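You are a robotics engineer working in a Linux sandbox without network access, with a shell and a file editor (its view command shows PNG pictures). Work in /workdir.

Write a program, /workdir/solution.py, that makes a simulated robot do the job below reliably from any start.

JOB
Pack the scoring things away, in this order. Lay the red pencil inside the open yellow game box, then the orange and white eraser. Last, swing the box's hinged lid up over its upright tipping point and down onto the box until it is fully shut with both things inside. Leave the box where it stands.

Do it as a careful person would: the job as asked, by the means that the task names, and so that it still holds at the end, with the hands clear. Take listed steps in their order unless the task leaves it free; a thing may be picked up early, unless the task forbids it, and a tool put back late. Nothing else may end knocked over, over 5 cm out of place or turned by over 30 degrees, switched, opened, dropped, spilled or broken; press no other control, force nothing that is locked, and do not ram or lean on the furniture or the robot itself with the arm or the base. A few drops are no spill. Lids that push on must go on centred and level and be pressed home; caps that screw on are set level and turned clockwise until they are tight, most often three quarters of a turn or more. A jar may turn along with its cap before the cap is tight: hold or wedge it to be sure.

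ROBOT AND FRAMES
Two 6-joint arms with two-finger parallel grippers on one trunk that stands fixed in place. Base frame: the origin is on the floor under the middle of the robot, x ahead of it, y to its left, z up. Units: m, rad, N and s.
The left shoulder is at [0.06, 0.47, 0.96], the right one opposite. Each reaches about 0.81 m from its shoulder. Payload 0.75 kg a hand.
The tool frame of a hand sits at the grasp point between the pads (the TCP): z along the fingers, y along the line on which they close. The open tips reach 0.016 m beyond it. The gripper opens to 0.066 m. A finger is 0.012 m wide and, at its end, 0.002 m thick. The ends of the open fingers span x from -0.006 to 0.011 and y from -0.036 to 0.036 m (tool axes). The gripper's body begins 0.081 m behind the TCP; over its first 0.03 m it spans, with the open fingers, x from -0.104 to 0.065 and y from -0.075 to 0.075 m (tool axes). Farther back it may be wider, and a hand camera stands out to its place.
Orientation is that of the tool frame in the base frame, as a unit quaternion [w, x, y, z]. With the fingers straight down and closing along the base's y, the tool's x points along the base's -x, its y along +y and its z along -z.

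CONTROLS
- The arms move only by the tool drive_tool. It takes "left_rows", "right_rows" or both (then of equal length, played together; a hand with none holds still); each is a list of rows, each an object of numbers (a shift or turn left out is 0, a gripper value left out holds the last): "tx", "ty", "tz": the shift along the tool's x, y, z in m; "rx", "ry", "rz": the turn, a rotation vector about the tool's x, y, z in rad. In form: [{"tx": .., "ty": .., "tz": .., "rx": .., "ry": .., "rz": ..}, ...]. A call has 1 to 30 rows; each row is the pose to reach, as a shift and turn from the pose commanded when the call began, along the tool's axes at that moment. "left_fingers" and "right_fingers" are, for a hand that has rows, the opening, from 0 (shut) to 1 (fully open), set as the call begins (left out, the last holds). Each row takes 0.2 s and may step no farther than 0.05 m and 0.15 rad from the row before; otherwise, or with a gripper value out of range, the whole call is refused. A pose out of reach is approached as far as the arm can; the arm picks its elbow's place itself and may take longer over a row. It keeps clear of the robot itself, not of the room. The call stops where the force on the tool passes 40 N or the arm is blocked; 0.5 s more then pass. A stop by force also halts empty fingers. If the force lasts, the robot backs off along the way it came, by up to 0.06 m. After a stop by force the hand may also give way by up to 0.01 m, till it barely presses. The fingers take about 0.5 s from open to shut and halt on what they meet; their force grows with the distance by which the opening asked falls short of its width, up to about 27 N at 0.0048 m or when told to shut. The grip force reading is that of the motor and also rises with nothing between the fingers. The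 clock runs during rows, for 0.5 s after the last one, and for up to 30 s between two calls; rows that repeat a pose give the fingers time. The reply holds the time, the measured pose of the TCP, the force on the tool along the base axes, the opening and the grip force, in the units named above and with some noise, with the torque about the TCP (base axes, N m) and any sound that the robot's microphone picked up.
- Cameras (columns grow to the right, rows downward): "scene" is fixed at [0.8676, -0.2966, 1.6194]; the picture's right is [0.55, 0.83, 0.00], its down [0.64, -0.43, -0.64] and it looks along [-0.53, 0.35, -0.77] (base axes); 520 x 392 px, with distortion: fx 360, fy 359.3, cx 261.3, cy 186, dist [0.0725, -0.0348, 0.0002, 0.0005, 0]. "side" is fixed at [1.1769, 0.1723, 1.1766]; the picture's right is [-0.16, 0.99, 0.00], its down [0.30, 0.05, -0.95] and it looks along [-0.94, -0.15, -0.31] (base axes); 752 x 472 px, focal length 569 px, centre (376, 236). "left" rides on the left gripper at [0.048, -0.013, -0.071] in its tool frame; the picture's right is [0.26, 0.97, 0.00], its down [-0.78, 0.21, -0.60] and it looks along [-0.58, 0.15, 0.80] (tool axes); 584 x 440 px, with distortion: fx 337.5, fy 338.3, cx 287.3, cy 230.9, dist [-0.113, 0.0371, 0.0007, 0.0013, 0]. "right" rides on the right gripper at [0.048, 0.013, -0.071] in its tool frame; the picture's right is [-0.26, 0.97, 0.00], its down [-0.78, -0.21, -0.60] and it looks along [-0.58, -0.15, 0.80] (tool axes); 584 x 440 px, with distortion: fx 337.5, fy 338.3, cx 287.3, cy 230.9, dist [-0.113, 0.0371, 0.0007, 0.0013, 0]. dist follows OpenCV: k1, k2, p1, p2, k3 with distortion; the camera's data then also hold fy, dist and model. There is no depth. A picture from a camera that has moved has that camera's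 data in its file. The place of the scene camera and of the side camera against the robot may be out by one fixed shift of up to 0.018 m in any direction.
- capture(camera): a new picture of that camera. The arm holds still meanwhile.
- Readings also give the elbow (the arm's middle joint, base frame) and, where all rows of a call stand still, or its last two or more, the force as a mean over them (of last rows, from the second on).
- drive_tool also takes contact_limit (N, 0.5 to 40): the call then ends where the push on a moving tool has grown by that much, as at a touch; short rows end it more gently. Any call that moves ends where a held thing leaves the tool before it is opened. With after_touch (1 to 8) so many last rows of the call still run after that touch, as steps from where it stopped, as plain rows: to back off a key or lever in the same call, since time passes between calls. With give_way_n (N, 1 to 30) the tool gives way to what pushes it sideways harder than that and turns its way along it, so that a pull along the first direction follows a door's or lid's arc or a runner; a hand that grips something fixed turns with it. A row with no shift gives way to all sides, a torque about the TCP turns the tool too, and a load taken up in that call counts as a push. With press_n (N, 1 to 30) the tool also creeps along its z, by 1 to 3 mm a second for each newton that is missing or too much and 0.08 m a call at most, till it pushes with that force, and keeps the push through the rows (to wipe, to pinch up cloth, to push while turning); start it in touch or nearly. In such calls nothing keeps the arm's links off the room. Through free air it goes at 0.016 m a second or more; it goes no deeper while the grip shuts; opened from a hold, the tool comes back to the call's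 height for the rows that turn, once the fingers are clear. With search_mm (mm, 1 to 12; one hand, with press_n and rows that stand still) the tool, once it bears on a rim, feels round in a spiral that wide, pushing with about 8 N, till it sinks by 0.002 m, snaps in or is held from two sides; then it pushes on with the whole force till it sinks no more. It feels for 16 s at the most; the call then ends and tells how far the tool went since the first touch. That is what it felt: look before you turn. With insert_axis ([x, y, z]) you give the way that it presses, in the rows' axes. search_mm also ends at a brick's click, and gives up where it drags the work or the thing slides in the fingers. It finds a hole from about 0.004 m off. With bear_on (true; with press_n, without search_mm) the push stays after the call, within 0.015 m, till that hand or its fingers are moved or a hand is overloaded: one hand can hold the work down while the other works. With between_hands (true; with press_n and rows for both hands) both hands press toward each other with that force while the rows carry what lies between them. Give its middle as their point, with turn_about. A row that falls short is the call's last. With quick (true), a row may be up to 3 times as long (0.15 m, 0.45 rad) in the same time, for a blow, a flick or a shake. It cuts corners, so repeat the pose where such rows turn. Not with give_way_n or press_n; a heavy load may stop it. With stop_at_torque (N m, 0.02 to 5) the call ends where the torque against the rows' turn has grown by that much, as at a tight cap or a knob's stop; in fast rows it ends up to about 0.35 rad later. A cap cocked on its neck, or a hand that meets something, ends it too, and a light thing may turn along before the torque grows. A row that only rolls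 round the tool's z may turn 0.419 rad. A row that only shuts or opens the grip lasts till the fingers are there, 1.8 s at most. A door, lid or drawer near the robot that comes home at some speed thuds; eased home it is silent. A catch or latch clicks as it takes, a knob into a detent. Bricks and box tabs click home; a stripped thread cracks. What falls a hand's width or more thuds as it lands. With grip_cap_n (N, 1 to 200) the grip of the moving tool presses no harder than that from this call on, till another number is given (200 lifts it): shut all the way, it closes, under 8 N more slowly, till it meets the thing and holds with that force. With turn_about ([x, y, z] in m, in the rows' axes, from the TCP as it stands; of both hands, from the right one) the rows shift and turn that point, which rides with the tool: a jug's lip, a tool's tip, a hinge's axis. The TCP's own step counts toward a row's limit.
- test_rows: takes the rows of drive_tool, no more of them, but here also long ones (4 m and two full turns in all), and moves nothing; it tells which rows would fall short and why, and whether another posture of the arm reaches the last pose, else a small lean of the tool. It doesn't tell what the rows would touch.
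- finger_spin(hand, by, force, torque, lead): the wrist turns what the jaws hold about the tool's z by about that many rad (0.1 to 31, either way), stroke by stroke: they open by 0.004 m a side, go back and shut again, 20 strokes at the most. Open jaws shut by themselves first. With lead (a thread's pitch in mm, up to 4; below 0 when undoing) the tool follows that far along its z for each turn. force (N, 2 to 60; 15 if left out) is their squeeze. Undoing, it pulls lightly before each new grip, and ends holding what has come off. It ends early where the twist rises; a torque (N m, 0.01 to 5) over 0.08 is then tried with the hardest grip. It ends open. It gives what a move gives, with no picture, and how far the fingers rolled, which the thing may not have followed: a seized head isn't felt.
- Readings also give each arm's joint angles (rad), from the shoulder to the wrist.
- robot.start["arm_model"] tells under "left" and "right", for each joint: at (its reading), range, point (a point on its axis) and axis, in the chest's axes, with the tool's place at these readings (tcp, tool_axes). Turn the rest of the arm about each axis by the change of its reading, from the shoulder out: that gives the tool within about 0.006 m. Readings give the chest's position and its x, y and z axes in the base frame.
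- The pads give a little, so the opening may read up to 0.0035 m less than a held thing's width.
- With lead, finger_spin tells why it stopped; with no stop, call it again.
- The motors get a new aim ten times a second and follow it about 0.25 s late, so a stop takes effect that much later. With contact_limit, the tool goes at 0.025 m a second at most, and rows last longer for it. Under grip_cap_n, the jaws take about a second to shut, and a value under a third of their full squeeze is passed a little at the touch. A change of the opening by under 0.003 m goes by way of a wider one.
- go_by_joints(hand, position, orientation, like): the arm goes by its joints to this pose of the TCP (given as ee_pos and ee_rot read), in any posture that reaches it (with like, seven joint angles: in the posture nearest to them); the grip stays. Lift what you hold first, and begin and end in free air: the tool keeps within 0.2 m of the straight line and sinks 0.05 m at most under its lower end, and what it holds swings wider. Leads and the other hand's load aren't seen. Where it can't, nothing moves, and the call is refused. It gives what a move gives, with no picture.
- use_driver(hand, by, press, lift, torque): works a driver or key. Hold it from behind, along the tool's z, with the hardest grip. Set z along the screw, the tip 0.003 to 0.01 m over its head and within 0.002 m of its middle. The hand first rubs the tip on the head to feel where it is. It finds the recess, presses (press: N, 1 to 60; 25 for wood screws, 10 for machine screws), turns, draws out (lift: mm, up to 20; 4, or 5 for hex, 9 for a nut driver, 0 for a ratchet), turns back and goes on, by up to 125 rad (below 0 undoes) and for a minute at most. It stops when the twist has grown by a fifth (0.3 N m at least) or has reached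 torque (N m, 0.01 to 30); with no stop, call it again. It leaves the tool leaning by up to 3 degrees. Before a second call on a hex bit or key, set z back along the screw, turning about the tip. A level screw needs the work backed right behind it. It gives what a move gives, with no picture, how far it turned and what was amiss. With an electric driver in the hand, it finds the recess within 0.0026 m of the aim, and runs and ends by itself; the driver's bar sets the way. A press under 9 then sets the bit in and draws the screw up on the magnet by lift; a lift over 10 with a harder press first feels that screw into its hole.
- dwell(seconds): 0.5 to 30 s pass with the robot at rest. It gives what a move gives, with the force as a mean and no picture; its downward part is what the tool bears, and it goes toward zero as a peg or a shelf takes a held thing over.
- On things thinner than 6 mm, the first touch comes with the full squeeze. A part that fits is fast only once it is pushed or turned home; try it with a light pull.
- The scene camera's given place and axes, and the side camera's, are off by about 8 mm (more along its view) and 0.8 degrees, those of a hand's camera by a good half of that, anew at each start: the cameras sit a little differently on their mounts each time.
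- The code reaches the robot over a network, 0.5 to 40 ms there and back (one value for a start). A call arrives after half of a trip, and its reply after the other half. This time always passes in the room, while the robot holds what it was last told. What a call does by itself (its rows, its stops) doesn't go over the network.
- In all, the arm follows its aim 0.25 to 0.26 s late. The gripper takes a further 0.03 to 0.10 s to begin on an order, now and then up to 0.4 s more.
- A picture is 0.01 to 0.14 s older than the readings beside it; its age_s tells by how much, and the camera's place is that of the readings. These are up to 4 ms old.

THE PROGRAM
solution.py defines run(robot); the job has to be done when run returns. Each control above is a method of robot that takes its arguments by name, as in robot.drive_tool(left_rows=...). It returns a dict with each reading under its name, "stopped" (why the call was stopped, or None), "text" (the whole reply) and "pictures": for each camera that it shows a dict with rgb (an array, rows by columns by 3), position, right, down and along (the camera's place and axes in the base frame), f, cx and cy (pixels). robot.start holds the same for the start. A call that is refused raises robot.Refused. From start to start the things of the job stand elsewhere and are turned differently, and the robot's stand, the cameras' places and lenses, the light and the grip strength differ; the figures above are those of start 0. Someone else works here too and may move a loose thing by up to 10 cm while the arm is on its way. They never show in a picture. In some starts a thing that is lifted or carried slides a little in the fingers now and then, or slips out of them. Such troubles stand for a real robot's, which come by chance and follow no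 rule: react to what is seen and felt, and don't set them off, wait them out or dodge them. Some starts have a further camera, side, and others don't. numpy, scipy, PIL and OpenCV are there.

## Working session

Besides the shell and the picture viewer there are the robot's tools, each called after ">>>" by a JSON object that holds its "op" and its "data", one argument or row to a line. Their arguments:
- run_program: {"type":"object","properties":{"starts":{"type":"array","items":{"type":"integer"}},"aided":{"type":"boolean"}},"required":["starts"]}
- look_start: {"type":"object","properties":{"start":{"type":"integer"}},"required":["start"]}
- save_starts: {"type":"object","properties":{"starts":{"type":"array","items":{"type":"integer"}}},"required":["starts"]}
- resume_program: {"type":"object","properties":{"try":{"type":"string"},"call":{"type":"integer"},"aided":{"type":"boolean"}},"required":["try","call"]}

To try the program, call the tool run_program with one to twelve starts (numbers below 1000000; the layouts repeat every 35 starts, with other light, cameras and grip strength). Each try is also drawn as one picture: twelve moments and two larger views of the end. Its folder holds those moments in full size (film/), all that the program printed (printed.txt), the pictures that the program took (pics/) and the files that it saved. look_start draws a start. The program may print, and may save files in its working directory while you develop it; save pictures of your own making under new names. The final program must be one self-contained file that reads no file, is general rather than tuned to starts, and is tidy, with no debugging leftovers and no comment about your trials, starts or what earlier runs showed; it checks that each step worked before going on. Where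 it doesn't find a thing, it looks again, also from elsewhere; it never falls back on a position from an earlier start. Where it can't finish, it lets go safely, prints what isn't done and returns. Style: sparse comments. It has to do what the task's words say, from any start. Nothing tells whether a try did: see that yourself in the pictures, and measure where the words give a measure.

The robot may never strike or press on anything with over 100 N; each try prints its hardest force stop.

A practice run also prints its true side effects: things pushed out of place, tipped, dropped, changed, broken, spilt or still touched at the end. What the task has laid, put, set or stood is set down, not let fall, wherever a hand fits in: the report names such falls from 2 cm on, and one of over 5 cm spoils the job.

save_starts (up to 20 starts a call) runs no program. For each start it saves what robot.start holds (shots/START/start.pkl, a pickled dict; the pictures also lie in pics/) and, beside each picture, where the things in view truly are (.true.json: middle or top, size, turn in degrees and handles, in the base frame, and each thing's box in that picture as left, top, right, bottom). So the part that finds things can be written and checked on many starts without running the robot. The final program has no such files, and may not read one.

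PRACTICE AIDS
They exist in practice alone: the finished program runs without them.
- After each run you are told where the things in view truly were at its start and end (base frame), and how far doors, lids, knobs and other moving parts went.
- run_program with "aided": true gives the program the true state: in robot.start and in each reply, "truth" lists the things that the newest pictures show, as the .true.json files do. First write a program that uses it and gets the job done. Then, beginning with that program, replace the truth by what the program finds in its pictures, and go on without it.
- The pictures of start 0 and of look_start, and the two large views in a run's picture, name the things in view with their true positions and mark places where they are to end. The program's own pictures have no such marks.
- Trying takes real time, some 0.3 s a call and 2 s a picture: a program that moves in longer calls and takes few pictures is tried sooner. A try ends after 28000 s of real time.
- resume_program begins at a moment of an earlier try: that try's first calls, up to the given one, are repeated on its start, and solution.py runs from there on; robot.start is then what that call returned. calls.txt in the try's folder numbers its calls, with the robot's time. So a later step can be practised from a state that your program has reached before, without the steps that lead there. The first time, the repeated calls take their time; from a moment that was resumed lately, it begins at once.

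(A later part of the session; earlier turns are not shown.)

```bash
cd /workdir; cat src/a_kin.py src/b_cam.py src/c_model.py src/d_edges.py
```

```text
from collections import namedtuple

import cv2
import numpy as np
from scipy.sparse.csgraph import dijkstra
from scipy.spatial.transform import Rotation

UP = np.array([0.0, 0.0, 1.0])
UPPER, FORE, HAND_LEN, CRANK = 0.3058, 0.3, 0.1998, 0.196
TOOL_AT_ZERO = np.array([[0.0, 0, 1], [0, 1, 0], [-1, 0, 0]])


def unit(v):
    v = np.asarray(v, float)
    return v / np.maximum(np.linalg.norm(v, axis=-1, keepdims=True), 1e-12)


def wrap(a):
    return (a + np.pi) % (2 * np.pi) - np.pi


def ramp(x, a, b):
    return np.clip((x - a) / (b - a), 0, 1)


def rot(vec):
    return Rotation.from_rotvec(np.reshape(vec, (-1, 3))).as_matrix().reshape(np.shape(vec) + (3,))


def rotvec(R):
    return Rotation.from_matrix(R).as_rotvec()


def axis_rot(axis, a):
    a = np.asarray(a, float)
    i, j = (axis + 1) % 3, (axis + 2) % 3
    R = np.zeros(a.shape + (3, 3))
    R[..., axis, axis] = 1
    R[..., i, i] = R[..., j, j] = np.cos(a)
    R[..., j, i] = np.sin(a)
    R[..., i, j] = -np.sin(a)
    return R


def pose(R, p):
    R, p = np.asarray(R, float), np.asarray(p, float)
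    T = np.zeros(np.broadcast_shapes(R.shape[:-2], p.shape[:-1]) + (4, 4))
    T[..., :3, :3], T[..., :3, 3], T[..., 3, 3] = R, p, 1
    return T


def inv(T):
    Rt = np.swapaxes(T[..., :3, :3], -1, -2)
    return pose(Rt, -(Rt @ T[..., :3, 3:])[..., 0])


def apply(T, pts):
    return np.asarray(pts, float) @ np.swapaxes(T[..., :3, :3], -1, -2) + (
        T[..., None, :3, 3] if T.ndim > 2 else T[:3, 3])


def shifted(T, d):
    return pose(T[..., :3, :3], T[..., :3, 3] + d)


def nudged(T, twist):
    return T @ pose(rot(twist[..., :3]), twist[..., 3:6])


def twist_of(T):
    return np.r_[rotvec(T[:3, :3]), T[:3, 3]]


def aimed(z, y, p):
    """Pose at p with this z axis and its y axis as near as can be to y."""
    z = unit(z)
    x = unit(np.cross(y, z))
    return pose(np.stack([x, np.cross(z, x), np.broadcast_to(z, x.shape)], -1), p)


def flat(x, y, yaw, z):
    return pose(axis_rot(2, yaw), np.stack(np.broadcast_arrays(x, y, z), -1))


def combinations(*values):
    return [g.ravel() for g in np.meshgrid(*values, indexing="ij")]


def between(A, B, s):
    turn = rotvec(A[:3, :3].T @ B[:3, :3])
    s = np.asarray(s, float)[..., None]
    return pose(A[:3, :3] @ rot(s * turn), A[:3, 3] + s * (B[:3, 3] - A[:3, 3]))


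def gap(A, B):
    return np.linalg.norm(A[:3, 3] - B[:3, 3]), np.linalg.norm(rotvec(A[:3, :3].T @ B[:3, :3]))


class Chain:
    """Kinematics of one arm. Joints: waist, shoulder, elbow, roll, pitch, roll."""

    REAL = [0, 1, 3, 4, 5, 6]

    def __init__(self, start, side):
        model = start["arm_model"][side]
        self.shoulder = np.add(start["chest position"], model["point"][1])
        mirror = np.sign(model["axis"][0][2])
        self.sign = np.array([mirror, 1, 1, mirror, 1, mirror])
        self.low, self.high = np.array(model["range"])[self.REAL].T
        # A straight elbow or wrist is singular.
        self.low[2], self.low[4] = CRANK + 0.2, 0.15

    def from_reading(self, angles):
        return np.array(angles)[self.REAL] * self.sign

    def links(self, q):
        """Tool pose, elbow and wrist."""
        yaw = axis_rot(2, q[..., 0])
        elbow = self.shoulder + UPPER * (yaw @ axis_rot(1, q[..., 1] + CRANK))[..., 2]
        fore = yaw @ axis_rot(1, q[..., 1] + q[..., 2] - np.pi / 2)
        wrist = elbow + FORE * fore[..., 0]
        R = fore @ axis_rot(0, q[..., 3]) @ axis_rot(1, q[..., 4]) @ axis_rot(0, q[..., 5]) @ TOOL_AT_ZERO
        return pose(R, wrist + HAND_LEN * R[..., 2]), elbow, wrist

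    def fk(self, q):
        return self.links(q)[0]

    def axes(self, q):
        """Direction of each joint's axis and a point on it."""
        T, elbow, wrist = self.links(q)
        yaw = axis_rot(2, q[0])
        fore = yaw @ axis_rot(1, q[1] + q[2] - np.pi / 2) @ axis_rot(0, q[3])
        return (np.array([UP, yaw[:, 1], yaw[:, 1], fore[:, 0], fore[:, 1], T[:3, 2]]),
                np.array([self.shoulder, self.shoulder, elbow, wrist, wrist, wrist]))

    def gravity(self, q):
        along, at = self.axes(q)
        weights = [(7.8, 0.3 * at[1] + 0.7 * at[2], 2), (7.4, 0.4 * at[2] + 0.6 * at[3], 3),
                   (7.8, apply(self.fk(q), [-0.012, 0, -0.11]), 6)]
        return sum(w * (np.cross(p - at, -UP) * along).sum(1) * (np.arange(6) < n) for w, p, n in weights)

    def ik(self, T):
        """Elbow-up joints for a pose, and how far they stay within reach and range (below 0: not)."""
        w = T[..., :3, 3] - HAND_LEN * T[..., :3, 2] - self.shoulder
        r, d = np.hypot(w[..., 0], w[..., 1]), np.linalg.norm(w, axis=-1)
        bend = np.arccos(np.clip((d * d - UPPER ** 2 - FORE ** 2) / (2 * UPPER * FORE), -1, 1))
        q0 = np.arctan2(w[..., 1], w[..., 0])
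        q1 = np.arctan2(r, w[..., 2]) - np.arctan2(FORE * np.sin(bend), UPPER + FORE * np.cos(bend)) - CRANK
        q2 = bend + CRANK
        fore = axis_rot(2, q0) @ axis_rot(1, q1 + q2 - np.pi / 2)
        M = np.swapaxes(fore, -1, -2) @ T[..., :3, :3] @ TOOL_AT_ZERO.T
        q = np.stack([q0, q1, q2, np.arctan2(M[..., 1, 0], -M[..., 2, 0]), np.arccos(np.clip(M[..., 0, 0], -1, 1)),
                      np.arctan2(M[..., 0, 1], M[..., 0, 2])], -1)
        return q, np.minimum(q - self.low, self.high - q).min(-1)


class View:
    """A picture with its lens, its camera's pose and the pixels that the arms cover."""

    def __init__(self, name, pic, joints=None):
        self.name, self.joints, self.rgb = name, joints, pic["rgb"]
        self.h, self.w = self.rgb.shape[:2]
        self.f = np.array([pic["f"], pic.get("fy", pic["f"])])
        self.c = np.array([pic["cx"], pic["cy"]])
        self.dist = np.array(pic.get("dist", np.zeros(5)), float)
        axes = np.stack([pic["right"], pic["down"], pic["along"]], 1)
        self.T = self.given = pose(Rotation.from_matrix(axes).as_matrix(), pic["position"])
        self.log = blur(np.log(self.rgb.astype(np.float32) + 20), 0.7)
        self.covered = np.zeros((self.h, self.w), np.float32)

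    def project(self, pts, T=None):
        """Pixels of points, and whether each lies in the picture."""
        T = self.T if T is None else T
        p = (pts - T[..., None, :3, 3]) @ T[..., :3, :3]
        z = np.maximum(p[..., 2], 1e-3)
        x, y = p[..., 0] / z, p[..., 1] / z
        r2 = np.minimum(x * x + y * y, 2.0)
        k1, k2, p1, p2, k3 = self.dist
        k = 1 + r2 * (k1 + r2 * (k2 + r2 * k3))
        u = (x * k + 2 * p1 * x * y + p2 * (r2 + 2 * x * x)) * self.f[0] + self.c[0]
        v = (y * k + 2 * p2 * x * y + p1 * (r2 + 2 * y * y)) * self.f[1] + self.c[1]
        inside = (r2 < 2.0) & (p[..., 2] > 0.01) & (u > 1) & (u < self.w - 2) & (v > 1) & (v < self.h - 2)
        return np.clip(np.stack([u, v], -1), -1e4, 1e4), inside

    def sees(self, pts, T=None):
        px, inside = self.project(pts, T)
        return px, inside & (lookup(self.covered, px) < 0.5)

    def cover_balls(self, centres, radii):
        depth = (centres - self.T[:3, 3]) @ self.T[:3, 2]
        for px, z, r in zip(self.project(centres)[0], depth, radii):
            if z > 2 * r:
                cv2.circle(self.covered, tuple(int(a) for a in px), int(self.f[0] * r / z) + 2, 1.0, -1)

    def cover_fingers(self, mount, balls):
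        near = np.zeros((self.h, self.w), np.uint8)
        for finger in (balls[balls[:, 1] > 0], balls[balls[:, 1] < 0]):
            pts = np.concatenate([finger[:, :3] + finger[:, 3:] * d for d in np.r_[np.eye(3), -np.eye(3)]])
            p = apply(inv(mount), pts)
            px = p[:, :2] / np.maximum(p[:, 2:], 0.004) * self.f * 0.95 + self.c
            cv2.fillConvexPoly(near, cv2.convexHull(px.astype(np.int32)), 1)
        dark = np.ptp(self.log, axis=-1) < 0.3
        dark &= self.log.mean(-1) < np.percentile(self.log.mean(-1)[near > 0], 70) + 0.25
        self.covered[grown(near, 4) | grown(grown(near, 30) & dark, 4)] = 1


def lookup(img, px):
    """Bilinear samples of an image at any array of pixel places."""
    rows = np.asarray(px, np.float32).reshape(-1, 2)
    n = len(rows)
    rows = np.concatenate([rows, np.zeros((1024 - n % 1024, 2), np.float32)]).reshape(-1, 1024, 2)
    out = cv2.remap(img, rows, None, cv2.INTER_LINEAR, borderMode=cv2.BORDER_REPLICATE)
    return out.reshape((-1,) + img.shape[2:])[:n].reshape(px.shape[:-1] + img.shape[2:])


def blur(img, sigma):
    return cv2.GaussianBlur(img, (0, 0), sigma)


def grown(mask, px):
    return cv2.dilate(mask.astype(np.uint8), cv2.getStructuringElement(cv2.MORPH_ELLIPSE, (2 * px + 1,) * 2)) > 0


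# The box's frame lies on the table under the middle of the hinge, x toward the front wall.
TABLE = 0.74
BOX_L, BOX_W, BOX_H, WALL, FLOOR = 0.28, 0.2, 0.035, 0.0025, 0.004
HINGE_Z, LID_L, FLAP, FLAP_AT = 0.037, 0.2855, 0.0145, 0.2805
WIDE_OPEN, LEANING, PROPPED = np.radians([150, 125, 100])
MAX_GAP, TIP_Z, PAD_X = 0.066, 0.016, 0.0022
GLASS_R, GLASS_FOOT, GLASS_H = 0.04, 0.029, 0.093
SIDES = {"left": 1, "right": -1}


def lid_frame(angle):
    """Lid in the box's frame: x from the hinge to the free edge, z out of its printed face."""
    return pose(axis_rot(1, -np.asarray(angle)), [0, 0, HINGE_Z])


def finger_balls(opening):
    balls = []
    for s in (1, -1):
        for t in (0.015, 0.1, 0.21, 0.34, 0.48, 0.64, 0.82, 1.0):
            r = 0.0012 + 0.009 * t
            balls += [[PAD_X + k * (0.004 + 0.023 * t - r), s * (opening / 2 + 0.007 * t + r), TIP_Z - 0.068 * t, r]
                      for k in (1, -1)]
    return np.array(balls)


def body_balls(side, opening):
    s = -SIDES[side]
    balls = [[x, k * (opening / 2 + 0.016), -0.068, 0.012] for x in (-0.008, 0.01) for k in (1, -1)]
    balls += [[x, y, -0.088, 0.016] for x in (-0.011, 0.009) for y in np.linspace(-0.064, 0.064, 7)]
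    balls += [[-0.08, y, -0.114, 0.029] for y in (-0.007, 0.007)]
    balls += [[0, 0, -0.118, 0.032], [-0.045, 0, -0.125, 0.02], [0.053, s * 0.014, -0.081, 0.014],
              [0.033, s * 0.007, -0.088, 0.008], [0, 0, -0.155, 0.042], [0, 0, -HAND_LEN, 0.042]]
    return np.array(balls)


def limb_balls(chain, elbow, wrist):
    fore = wrist[..., None, :] + np.linspace(0.14, 1, 7)[:, None] * (elbow - wrist)[..., None, :]
    upper = elbow[..., None, :] + np.array([0.2, 0.4, 0.6])[:, None] * (chain.shoulder - elbow)[..., None, :]
    return np.concatenate([fore, upper], -2), np.full(10, 0.04)


def slab(T, low, high):
    low, high = np.array(low, float), np.array(high, float)
    return T @ pose(np.eye(3), (low + high) / 2), (high - low) / 2


def slab_distance(pts, solid):
    T, half = solid
    x, y, z = np.moveaxis(np.abs((pts - T[:3, 3]) @ T[:3, :3]) - half, -1, 0)
    return corner_distance(corner_distance(x, y), z)


def corner_distance(side, over):
    return np.sqrt(np.maximum(side, 0) ** 2 + np.maximum(over, 0) ** 2) + np.minimum(np.maximum(side, over), 0)


def post_distance(pts, centre, radius, top):
    return corner_distance(np.hypot(pts[..., 0] - centre[0], pts[..., 1] - centre[1]) - radius, pts[..., 2] - top)


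def wall_distance(pts, B):
    return corner_distance(np.abs(inside_by(pts, B) - WALL / 2) - WALL / 2, pts[..., 2] - TABLE - BOX_H)


def wall_slabs(B):
    w = BOX_W / 2
    return [slab(B, [0, -w, 0], [WALL, w, BOX_H]), slab(B, [BOX_L - WALL, -w, 0], [BOX_L, w, BOX_H]),
            slab(B, [0, -w, 0], [BOX_L, WALL - w, BOX_H]), slab(B, [0, w - WALL, 0], [BOX_L, w, BOX_H])]


def lid_slabs(B, angle):
    T, w = B @ lid_frame(angle), BOX_W / 2
    return [slab(T, [0, -w, -0.001], [LID_L, w, 0.001]),
            slab(T, [FLAP_AT - 0.001, 0.004 - w, -FLAP], [FLAP_AT + 0.001, w - 0.004, 0])]


def inside_by(pts, B):
    """How far points lie inside the tray's outline (below 0: outside)."""
    d = np.abs((pts - B[:3, 3]) @ B[:3, :2] - [BOX_L / 2, 0]) - [BOX_L / 2, BOX_W / 2]
    return -corner_distance(d[..., 0], d[..., 1])


STAND = slab(np.eye(4), [-0.3, -0.62, 0.78], [0.17, 0.62, 0.833])


Fit = namedtuple("Fit", "score match count change spread")


def blocked(eye, pts, solids):
    """Whether the line of sight to each point passes through one of the solids."""
    out = np.zeros(np.broadcast_shapes(np.shape(eye), pts.shape)[:-1], bool)
    for T, half in solids:
        o = (eye - T[:3, 3]) @ T[:3, :3]
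        d = (pts - T[:3, 3]) @ T[:3, :3] - o
        d = np.where(np.abs(d) < 1e-9, 1e-9, d)
        a, b = (-half - o) / d, (half - o) / d
        enter, leave = np.minimum(a, b).max(-1), np.maximum(a, b).min(-1)
        out |= (enter < leave) & (enter < 1) & (leave > 0)
    return out


def along_segments(segments, count):
    a, b = np.array(segments, float).transpose(1, 0, 2)
    s = (np.arange(count) + 0.5) / count
    return (a[:, None] + s[:, None] * (b - a)[:, None]).reshape(-1, 3), np.repeat(unit(b - a), count, 0)


def ring(x0, x1, w, z):
    c = [[x0, -w, z], [x1, -w, z], [x1, w, z], [x0, w, z]]
    return [(c[i], c[(i + 1) % 4]) for i in range(4)]


def box_outline(angle, count):
    """Points and directions on the edges of the tray and the lid, in the box's frame."""
    w, L = BOX_W / 2, lid_frame(angle)
    tray = ring(0, BOX_L, w, BOX_H) + ring(0, BOX_L, w, 0) + ring(WALL, BOX_L - WALL, w - WALL, FLOOR + 0.0007)
    lid = ring(0, LID_L, w + 0.0005, -0.0005)[:3] + [([FLAP_AT, 0.01 - w, -FLAP], [FLAP_AT, w - 0.01, -FLAP])]
    return along_segments(tray + [apply(L, edge) for edge in lid], count)


def unhidden(eye, pts, angle):
    lid = slab(lid_frame(angle), [0.003, 0.002 - BOX_W / 2, 0], [FLAP_AT, BOX_W / 2 - 0.002, 0.0002])
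    walls = [(T, half - 0.0003) for T, half in wall_slabs(np.eye(4))]
    return ~blocked(eye, pts + 0.003 * unit(eye - pts), walls + [lid])


def edge_field(view, weight=1.0):
    """Directions of a picture's edges, as doubled angles of near unit length."""
    gx, gy = cv2.Sobel(view.log, -1, 1, 0, scale=0.125), cv2.Sobel(view.log, -1, 0, 1, scale=0.125)
    xx, yy, xy = (gx * gx).sum(-1), (gy * gy).sum(-1), (gx * gy).sum(-1)
    scale = weight * (1 - view.covered) / (xx + yy + 0.04 ** 2)
    return (np.stack([xx - yy, 2 * xy], -1) * scale[..., None]).astype(np.float32)


def near_yellow(view):
    r, g, b = np.moveaxis(blur(view.rgb.astype(np.float32), 1.0), -1, 0) + 4
    yellow = ramp(1 - b / g, 0.15, 0.35) * ramp(g / r, 0.5, 0.6) * ramp(g / r, 1.15, 1.05) * ramp(r, 25, 45)
    return cv2.dilate(yellow, np.ones((5, 5)))


def shows_print(view, camera, angle):
    """Whether blues and greens lie where the tray's plain floor should be in sight."""
    x, y = combinations(np.linspace(0.02, 0.26, 25), np.linspace(-0.08, 0.08, 17))
    pts = np.c_[x, y, 0 * x + FLOOR]
    px, ok = view.sees(pts, camera)
    r, g, b = lookup(view.log, px)[ok & unhidden(camera[:3, 3], pts, angle)].T
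    return ((b > g + 0.1) | (g > r + 0.1)).sum() > 5 + 0.06 * len(r)


def edge_normals(view, pts, along, T):
    t = unit(view.project(pts + 0.002 * along, T)[0] - view.project(pts, T)[0])
    return np.stack([-t[..., 1], t[..., 0]], -1)


def field_score(view, field, pts, normals, T):
    px, inside = view.project(pts, T)
    f, nx, ny = lookup(field, px), normals[..., 0], normals[..., 1]
    return ((f[..., 0] * (nx * nx - ny * ny) + f[..., 1] * 2 * nx * ny) * inside).sum(-1)


def nearest_edges(img, px, n, spread, faint=0.02):
    """For each point, the offset along its normal to the likeliest image edge, and its weight."""
    reach = int(np.ceil(2.5 * spread)) + 2
    s = np.arange(-reach, reach + 1)
    t = np.stack([n[:, 1], -n[:, 0]], -1)
    grid = px[:, None, None] + s[:, None, None] * n[:, None, None] + np.arange(-3, 4, 1.5)[:, None] * t[:, None, None]
    profile = lookup(img, grid).mean(2)
    m = np.linalg.norm(profile[:, 2:] - profile[:, :-2], axis=-1) / 2
    a, b, c = m[:, :-2], m[:, 1:-1], m[:, 2:]
    at = s[2:-2] + np.clip((a - c) / np.minimum(2 * (a + c - 2 * b), -1e-9), -0.5, 0.5)
    strength = np.where((b >= a) & (b > c), b * b / (b * b + faint ** 2), 0)
    like = strength * (0.6 + 0.4 * b / (b + 4 * faint)) * np.exp(-0.5 * (at / spread) ** 2)
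    k = like.argmax(1)
    i = np.arange(len(k))
    return at[i, k], like[i, k]


def refine_outline(view, camera, angle, prior, y):
    """Fits y, a twist of the camera (in the box's frame) and a turn of the lid, to the picture's edges."""
    stiffness = np.linalg.inv(prior)
    for spread in (7, 5, 4, 3, 2.5, 2, 1.5, 1.3, 1.3):
        T = nudged(camera, y)
        pts, along = box_outline(angle + y[6], 32)
        px, ok = view.sees(pts, T)
        ok &= unhidden(T[:3, 3], pts, angle + y[6])
        if ok.sum() < 12:
            return None
        pts, px, n = pts[ok], px[ok], edge_normals(view, pts[ok], along[ok], T)
        offset, weight = nearest_edges(view.log, px, n, spread)
        moved = list(view.project(pts, nudged(camera, y[:6] + 1e-5 * np.eye(6)))[0])
        moved.append(view.project(box_outline(angle + y[6] + 1e-5, 32)[0][ok], T)[0])
        J = ((np.array(moved) - px) * n).sum(-1).T / 1e-5
        pull = J.T * weight / (1.5 * spread) ** 2
        y = y + np.linalg.solve(pull @ J + stiffness, pull @ offset - stiffness @ y)
    if angle > 0.5 and shows_print(view, T, angle + y[6]):
        return None
    score = weight.sum() - 0.3 * len(weight) - 0.5 * y @ stiffness @ y
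    return Fit(score, weight.mean(), len(weight), y, np.linalg.inv(0.5 * pull @ J + stiffness))


def fit_outline(view, camera, angle, prior, rng, tries=4):
    field = blur(edge_field(view, near_yellow(view)), 3)
    guesses = np.r_[np.zeros((1, 7)), rng.normal(size=(2400, 7)) @ np.linalg.cholesky(prior).T * 1.2]
    guesses[:, 6] = np.round(guesses[:, 6] / 0.03) * 0.03
    scores = -0.05 * (guesses @ np.linalg.inv(prior) * guesses).sum(1)
    for turn in np.unique(guesses[:, 6]):
        pts, along = box_outline(angle + turn, 10)
        ok = unhidden(camera[:3, 3], pts, angle + turn)
        pick = guesses[:, 6] == turn
        normals = edge_normals(view, pts[ok], along[ok], camera)
        scores[pick] += field_score(view, field, pts[ok], normals, nudged(camera, guesses[pick]))
    marks = apply(inv(nudged(camera, guesses)), box_outline(angle, 1)[0])
    marks = unit(marks) * view.f[0]
    fits = []
    for _ in range(tries):
        i = scores.argmax()
        fits.append(refine_outline(view, camera, angle, prior, guesses[i]))
        scores[np.linalg.norm(marks - marks[i], axis=-1).mean(1) < 6] = -np.inf
    return max(filter(None, fits), default=None, key=lambda fit: fit.score)


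def box_candidates(views, angle, count):
    """Likeliest places (x, y, heading) of the box on the whole table, best first."""
    x, y = combinations(np.arange(0.26, 0.76, 0.016), np.arange(-0.4, 0.4, 0.016))
    headings = np.arange(0, 2 * np.pi, np.pi / 36)
    pts, along = box_outline(angle, 6)
    places = np.array([[x - BOX_L / 2 * np.cos(a), y - BOX_L / 2 * np.sin(a), 0 * x + a] for a in headings])
    places = places.transpose(0, 2, 1)
    scores = np.zeros(places.shape[:2])
    for view in views:
        field = blur(edge_field(view, near_yellow(view)), 2.5)
        for i, place in enumerate(places):
            T = inv(flat(*place.T, TABLE)) @ view.T
            ok = unhidden(T[:, :3, 3].mean(0), pts, angle)
            scores[i] += field_score(view, field, pts[ok], edge_normals(view, pts[ok], along[ok], T), T)
    places, scores, found = places.reshape(-1, 3), scores.ravel(), []
    for _ in range(count):
        found.append(places[scores.argmax()])
        d = places - found[-1]
        scores[(np.hypot(d[:, 0], d[:, 1]) < 0.03) & (np.abs(wrap(d[:, 2])) < 0.2)] = -np.inf
    return found
```

```bash
cd /workdir; cat src/e_world.py src/f_things.py
```

```text
class World:
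    """Kalman estimate of the box, its lid, and the errors of the cameras and the arms' joints."""

    SLOTS = {"box": np.arange(4), "scene": np.arange(4, 10), "side": np.arange(10, 16),
             "left": np.arange(16, 28), "right": np.arange(28, 40)}

    def __init__(self, chains):
        self.chains, self.rng = chains, np.random.default_rng(0)
        self.glasses, self.evidence, self.roughness, self.laid = [], {}, 0, {}
        # Daring rises from 0 to 1 while a step finds no room: margins shrink, and faint signs of a glass count for less.
        self.daring = 0.0
        self.x = np.zeros(40)
        self.x[3] = WIDE_OPEN
        fixed = [0.01] * 3 + [0.011] * 3
        arm = [0.02, 0.015, 0.015, 0.05, 0.035, 0.035] + [0.006] * 3 + [0.004] * 3
        self.P = np.diag(np.square([0.015, 0.015, 0.06, 0.04] + 2 * fixed + 2 * arm))
        for side, chain in chains.items():
            # Over the table, the fingertips lie within some millimetres of their reading.
            q = chain.ik(aimed(-UP, [0, 1, 0], [0.45, 0.2 * SIDES[side], TABLE + 0.05]))[0]
            self.correct(self.tip_slope(side, q), np.zeros(3), 0.005)

    @property
    def box(self):
        return flat(*self.x[:3], TABLE)

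    @property
    def lid(self):
        return self.x[3]

    def solids(self):
        return wall_slabs(self.box) + lid_slabs(self.box, self.lid)

    def offsets(self, side):
        return self.x[self.SLOTS[side][:6]]

    def tip_slope(self, side, q):
        along, at = self.chains[side].axes(q)
        J = np.zeros((3, 40))
        J[:, self.SLOTS[side][:6]] = np.cross(along, apply(self.chains[side].fk(q), [0, 0, TIP_Z]) - at).T
        return J

    def correct(self, J, error, sigma):
        gain = self.P @ J.T @ np.linalg.inv(J @ self.P @ J.T + sigma ** 2 * np.eye(len(J)))
        self.x, self.P = self.x + gain @ error, self.P - gain @ J @ self.P

    def loosen(self, shift=0.0, turn=0.0, lid=0.0):
        self.P[:4, :4] += np.diag(np.square([shift, shift, turn, lid]))

    def set_box(self, slots, values, sigmas):
        self.x[slots] = values
        self.P[slots, :] = self.P[:, slots] = 0
        self.P[slots, slots] = np.square(sigmas)

    def camera(self, view, x):
        error = x[self.SLOTS[view.name]]
        if view.name not in SIDES:
            return nudged(view.given, error)
        fk = self.chains[view.name].fk
        return nudged(fk(view.joints + error[:6]) @ inv(fk(view.joints)) @ view.given, error[6:])

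    def observe(self, view, tries=4):
        """Takes in what a picture shows of the box and sets the picture's pose. Returns the fit if it is good."""
        def in_box(x):
            return inv(flat(*x[:3], TABLE)) @ self.camera(view, x)

        camera, J = in_box(self.x), np.zeros((7, 40))
        for i in np.r_[0:3, self.SLOTS[view.name]]:
            J[:6, i] = twist_of(inv(camera) @ in_box(self.x + 1e-5 * np.eye(40)[i])) / 1e-5
        J[6, 3] = 1
        noise = [0.009] * 3 + [0.002] * 3 if view.name in SIDES else [0.0015] * 3 + [0.001] * 3
        prior = J @ self.P @ J.T + np.diag(np.square(noise + [0.006]))
        fit = fit_outline(view, camera, self.lid, prior, self.rng, tries)
        good = fit is not None and fit.match > (0.52 if view.name in SIDES else 0.6) and fit.score > 10
        if good:
            gain = self.P @ J.T @ np.linalg.inv(prior)
            self.x, self.P = self.x + gain @ fit.change, self.P - gain @ (prior - fit.spread) @ gain.T
        if self.lid < 0:
            self.correct(J[6:], -self.x[3:4], 0.003)
        view.T = self.camera(view, self.x)
        return fit if good else None

    def try_out(self, views, slots, guesses, sigmas):
        """Keeps the guess at the box's state that fits the pictures best. Returns whether any fits."""
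        x, P = self.x, self.P
        best = 40, x, P
        for guess in guesses:
            self.x, self.P = x.copy(), P.copy()
            self.set_box(slots, guess, sigmas)
            score = sum(fit.score for fit in (self.observe(view, 2) for view in views) if fit)
            if score > best[0]:
                best = score, self.x, self.P
        _, self.x, self.P = best
        for view in views:
            view.T = self.camera(view, self.x)
        return self.x is not x

    def find_box(self, views):
        for view in views:
            view.T = self.camera(view, self.x)
        return self.try_out(views, [0, 1, 2], box_candidates(views, self.lid, 6), [0.012, 0.012, 0.05])

    def find_lid(self, views):
        return self.try_out(views, [3], np.r_[self.lid, np.linspace(0, WIDE_OPEN, 14)], 0.07)


# size is the whole thing, with room for its uneven ends; paint is its red or orange part.
Kind = namedtuple("Kind", "name size paint orange openings held")
PENCIL = Kind("pencil", (0.184, 0.008, 0.008), (0.158, 0.0075, 0.007), False, (0.036, 0.024), (0.0025, 0.016))
ERASER = Kind("eraser", (0.078, 0.022, 0.012), (0.04, 0.022, 0.012), True, (0.05, 0.038), (0.008, 0.046))
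Sighting = namedtuple("Sighting", "pose score seen")
COARSE, FINE = 0.003, 0.0015


def ground(world, xy):
    return TABLE + FLOOR * (inside_by(np.r_[xy[:2], 0], world.box) > 0)


def sight(world, view, pts, T):
    """How well a camera at T shows each point, from 0 to 1."""
    eye = T[..., None, :3, 3]
    distance = np.linalg.norm(eye - pts, axis=-1)
    px, seen = view.sees(pts, T)
    seen &= ~blocked(eye, pts, [(S, half + 0.004) for S, half in world.solids()] + [STAND])
    border = np.minimum(px, [view.w, view.h] - px).min(-1)
    return seen * ramp(border, -20, 40) * ramp((eye - pts)[..., 2] / distance, 0.1, 0.75) * ramp(distance, 1.3, 0.35)


def level_grid(centre, half, step):
    x, y = (np.arange(-round(h / step), round(h / step) + 1) * step for h in half)
    return np.stack(np.broadcast_arrays(x[:, None], y, 0), -1) + centre


PLACES = level_grid(np.array([0.57, 0, TABLE]), (0.27, 0.6), 0.009)


def background(img, radius):
    return cv2.medianBlur(np.clip(img * 80 + 100, 0, 255).astype(np.uint8), 2 * radius + 1) / np.float32(80) - 1.25


def mean_over(img, shape):
    kernel = (shape / max(shape.sum(), 1)).astype(np.float32)
    return cv2.filter2D(img.astype(np.float32), -1, kernel, borderType=cv2.BORDER_CONSTANT)


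def beside(img, yaw, reach):
    """The greater of a top view's values to the two sides of a line."""
    d = reach * np.array([np.cos(yaw), -np.sin(yaw)])
    return np.maximum(*[cv2.warpAffine(img, np.c_[np.eye(2), k * d], img.shape[::-1], borderMode=cv2.BORDER_REPLICATE)
                        for k in (1, -1)])


def top_view(world, view, pts):
    """A picture's log colours at points on the table, and which of them it shows."""
    px, seen = view.sees(pts)
    solids = wall_slabs(world.box) + [(T, half + 0.002) for T, half in lid_slabs(world.box, world.lid)]
    return lookup(view.log, px), seen & ~blocked(view.T[:3, 3], pts, solids)


def match_paint(world, view, kind, centre, half, step, yaws, count=1):
    """Slides the thing's outline over a top view of the red or orange in a picture."""
    eye, centre = view.T[:3, 3], np.r_[centre[:2], ground(world, centre)]
    distance, pts = np.linalg.norm(eye - centre), level_grid(centre, half, step)
    top, seen = top_view(world, view, pts)
    r, g, b = np.moveaxis(top, -1, 0)
    redness, cast, shaded = np.where(seen, r - g, 0.1), background(g - b, int(0.03 / step)), distance < 0.2
    excess, full = r - g - background(redness, int(0.045 / step)), 0.26 if kind.orange else 0.26 - 0.1 * min(distance, 1)
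    if kind.orange:
        # In the hand's own shadow, orange turns to brown.
        hue = ramp((g - b - np.clip(cast, -0.15, 0)) / np.maximum(r - g, 0.2) + 0.3 * shaded, 0.3, 0.55)
        gain, shine = 1, 0
    else:
        hue = ramp((g - b - cast) / np.maximum(excess, 0.15), 0.9, 0.5)
        # Glare on the lacquer thins its red.
        gain = 1 + ramp(g - 4 - background(g - 4, int(0.03 / step)), -0.5, 0) * ramp(g - b, 0.3, 0.15)
        shine = 0.3 * ramp(np.exp(b) - 20, 190, 230)

    def painted(excess, shape):
        return mean_over(seen * (np.maximum(ramp(excess * gain, 0.06, full) * hue, shine) - 0.3) / 0.7, shape)

    # Printed things have other colours close by; so has the hand's own shadow.
    printed = grown(seen & ((r - g < -0.2) | (g - b < -0.25)), round(0.008 / step)) * (not shaded)
    outer = seen * np.maximum(2.5 * ramp(excess, 0.06, full), 1.5 * printed)
    length, width, height = kind.paint
    patch, blurred = level_grid(centre, [length / 2 + 0.05] * 2, step), round((0.002 + distance * 0.006) / step)
    shapes = [blocked(eye, patch, [slab(flat(*centre[:2], yaw, centre[2]), [-length / 2, -width / 2, -1e-4],
                                        [length / 2, width / 2, height])]) for yaw in yaws]
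    scores = np.array([painted(excess, s) - mean_over(outer, grown(s, blurred + round(0.024 / step)) & ~grown(s, blurred))
                       for s in shapes])
    if not kind.orange:
        # From close by, an unbroken red ridge is the pencil even where it lies on print.
        ridges = np.array([painted(redness + 0.02 - beside(redness, yaw, s.sum() * step / length + blurred), s)
                           for yaw, s in zip(yaws, shapes)])
        doubt = 0.17 * (step == FINE) + 0.6 * ramp(np.linalg.norm(pts - eye, axis=-1), 0.45, 0.8)
        scores = np.maximum(scores, ridges - doubt)
    scores -= 0.05 * np.linalg.norm(pts - centre, axis=-1)
    found = []
    for _ in range(count):
        k, i, j = np.unravel_index(scores.argmax(), scores.shape)
        found.append(Sighting(flat(*pts[i, j, :2], yaws[k], centre[2]), scores[k, i, j], mean_over(seen, shapes[k])[i, j]))
        scores[:, np.linalg.norm(pts - pts[i, j], axis=-1) < 0.6 * kind.size[0]] = -1
    return found


def sightings(world, view, kind, centre=(0.52, 0.0), half=(0.34, 0.64)):
    """Where a picture shows the thing, best first."""
    found = []
    for rough in match_paint(world, view, kind, centre, half, COARSE, np.arange(0, np.pi, np.pi / 30), 2):
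        if rough.score > 0.1:
            yaw = np.arctan2(rough.pose[1, 0], rough.pose[0, 0])
            turns = np.arange(0, np.pi, np.pi / 45) if kind.orange else np.linspace(-0.16, 0.16, 13)
            found += match_paint(world, view, kind, rough.pose[:3, 3], [kind.paint[0] / 2 + 0.05] * 2, FINE, yaw + turns)
    return sorted((s for s in found if s.score > 0.2), key=lambda s: -s.score)


def merged(leads):
    """Sightings of the same place taken together, best first."""
    kept = []
    for s in sorted(leads, key=lambda s: -s.score):
        if all(gap(s.pose, other.pose)[0] > 0.05 for other in kept):
            kept.append(s._replace(score=sum(other.score for other in leads if gap(s.pose, other.pose)[0] <= 0.05)))
    return sorted((s for s in kept if s.score > 0.3), key=lambda s: -s.score)


def glass_evidence(world, view, places):
    """For each place, how far the picture speaks for a tumbler there: an outline that is darker and bluer inside."""
    eye = view.T[:3, 3]
    near = unit((eye - places) * [1, 1, 0])[..., None, :]
    across = np.cross(UP, near)
    a, s = np.linspace(-1.3, 1.3, 7)[:, None], np.linspace(0.1, 0.9, 5)[:, None]
    arc, waist = np.cos(a) * near + np.sin(a) * across, GLASS_FOOT + s * (GLASS_R - GLASS_FOOT)
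    outline = np.concatenate([GLASS_FOOT * arc - GLASS_H / 2 * UP, GLASS_H / 2 * UP - GLASS_R * arc]
                             + [k * waist * across + (s - 0.5) * GLASS_H * UP for k in (1, -1)], -2)
    middle = places[..., None, :] + GLASS_H / 2 * UP
    (outer, seen), (inner, also) = view.sees(middle + 1.13 * outline), view.sees(middle + 0.87 * outline)
    seen &= also & ~blocked(eye, middle + outline, world.solids()[:-1])
    r, _, b = np.moveaxis(lookup(view.log, outer) - lookup(view.log, inner), -1, 0)
    tinted = ramp(r, 0.02, 0.09) * ramp(r - b, 0, 0.04) * ramp(r, 1.1, 0.8)
    return ((tinted - 0.5) * seen).mean(-1) * 2


def note_glasses(world, view):
    """Adds a picture to the evidence; a fixed camera counts once."""
    new = glass_evidence(world, view, PLACES).astype(np.float32)
    new = (2 * cv2.dilate(new, np.ones((3, 3))) + new) / 3
    key = len(world.evidence) if view.name in SIDES else view.name
    old = world.evidence.get(key, new)
    world.evidence[key] = np.where(np.abs(new) > np.abs(old), new, old)
    total, world.glasses = sum(world.evidence.values()), []
    while total.max() > 0.45 + 0.6 * ramp(world.daring, 0.4, 1):
        world.glasses.append(PLACES.reshape(-1, 3)[total.argmax()])
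        total[np.linalg.norm(PLACES - world.glasses[-1], axis=-1) < 0.09] = 0


def note_clutter(world, view):
    """Adds a picture to the map of where the table is not plain."""
    top, seen = top_view(world, view, PLACES)
    rough = np.abs(top - 4 - background(top - 4, 2)).max(-1) > 0.12
    world.roughness = world.roughness + seen * sight(world, view, PLACES, view.T) * np.array([rough, seen])


def clutter_at(world, pts, skip):
    """The share of rough table under each set of points, leaving out a solid; what no picture shows counts as partly rough."""
    rough, weight = world.roughness + np.zeros((2,) + PLACES.shape[:2])
    share = (rough + 0.01) / (weight + 0.05) * (slab_distance(PLACES, skip) > 0.02)
    cell = (pts - PLACES[0, 0])[..., 1::-1] / (PLACES[1, 1] - PLACES[0, 0])[1::-1]
    return lookup(blur(share.astype(np.float32), 2), cell).mean(-1)
```

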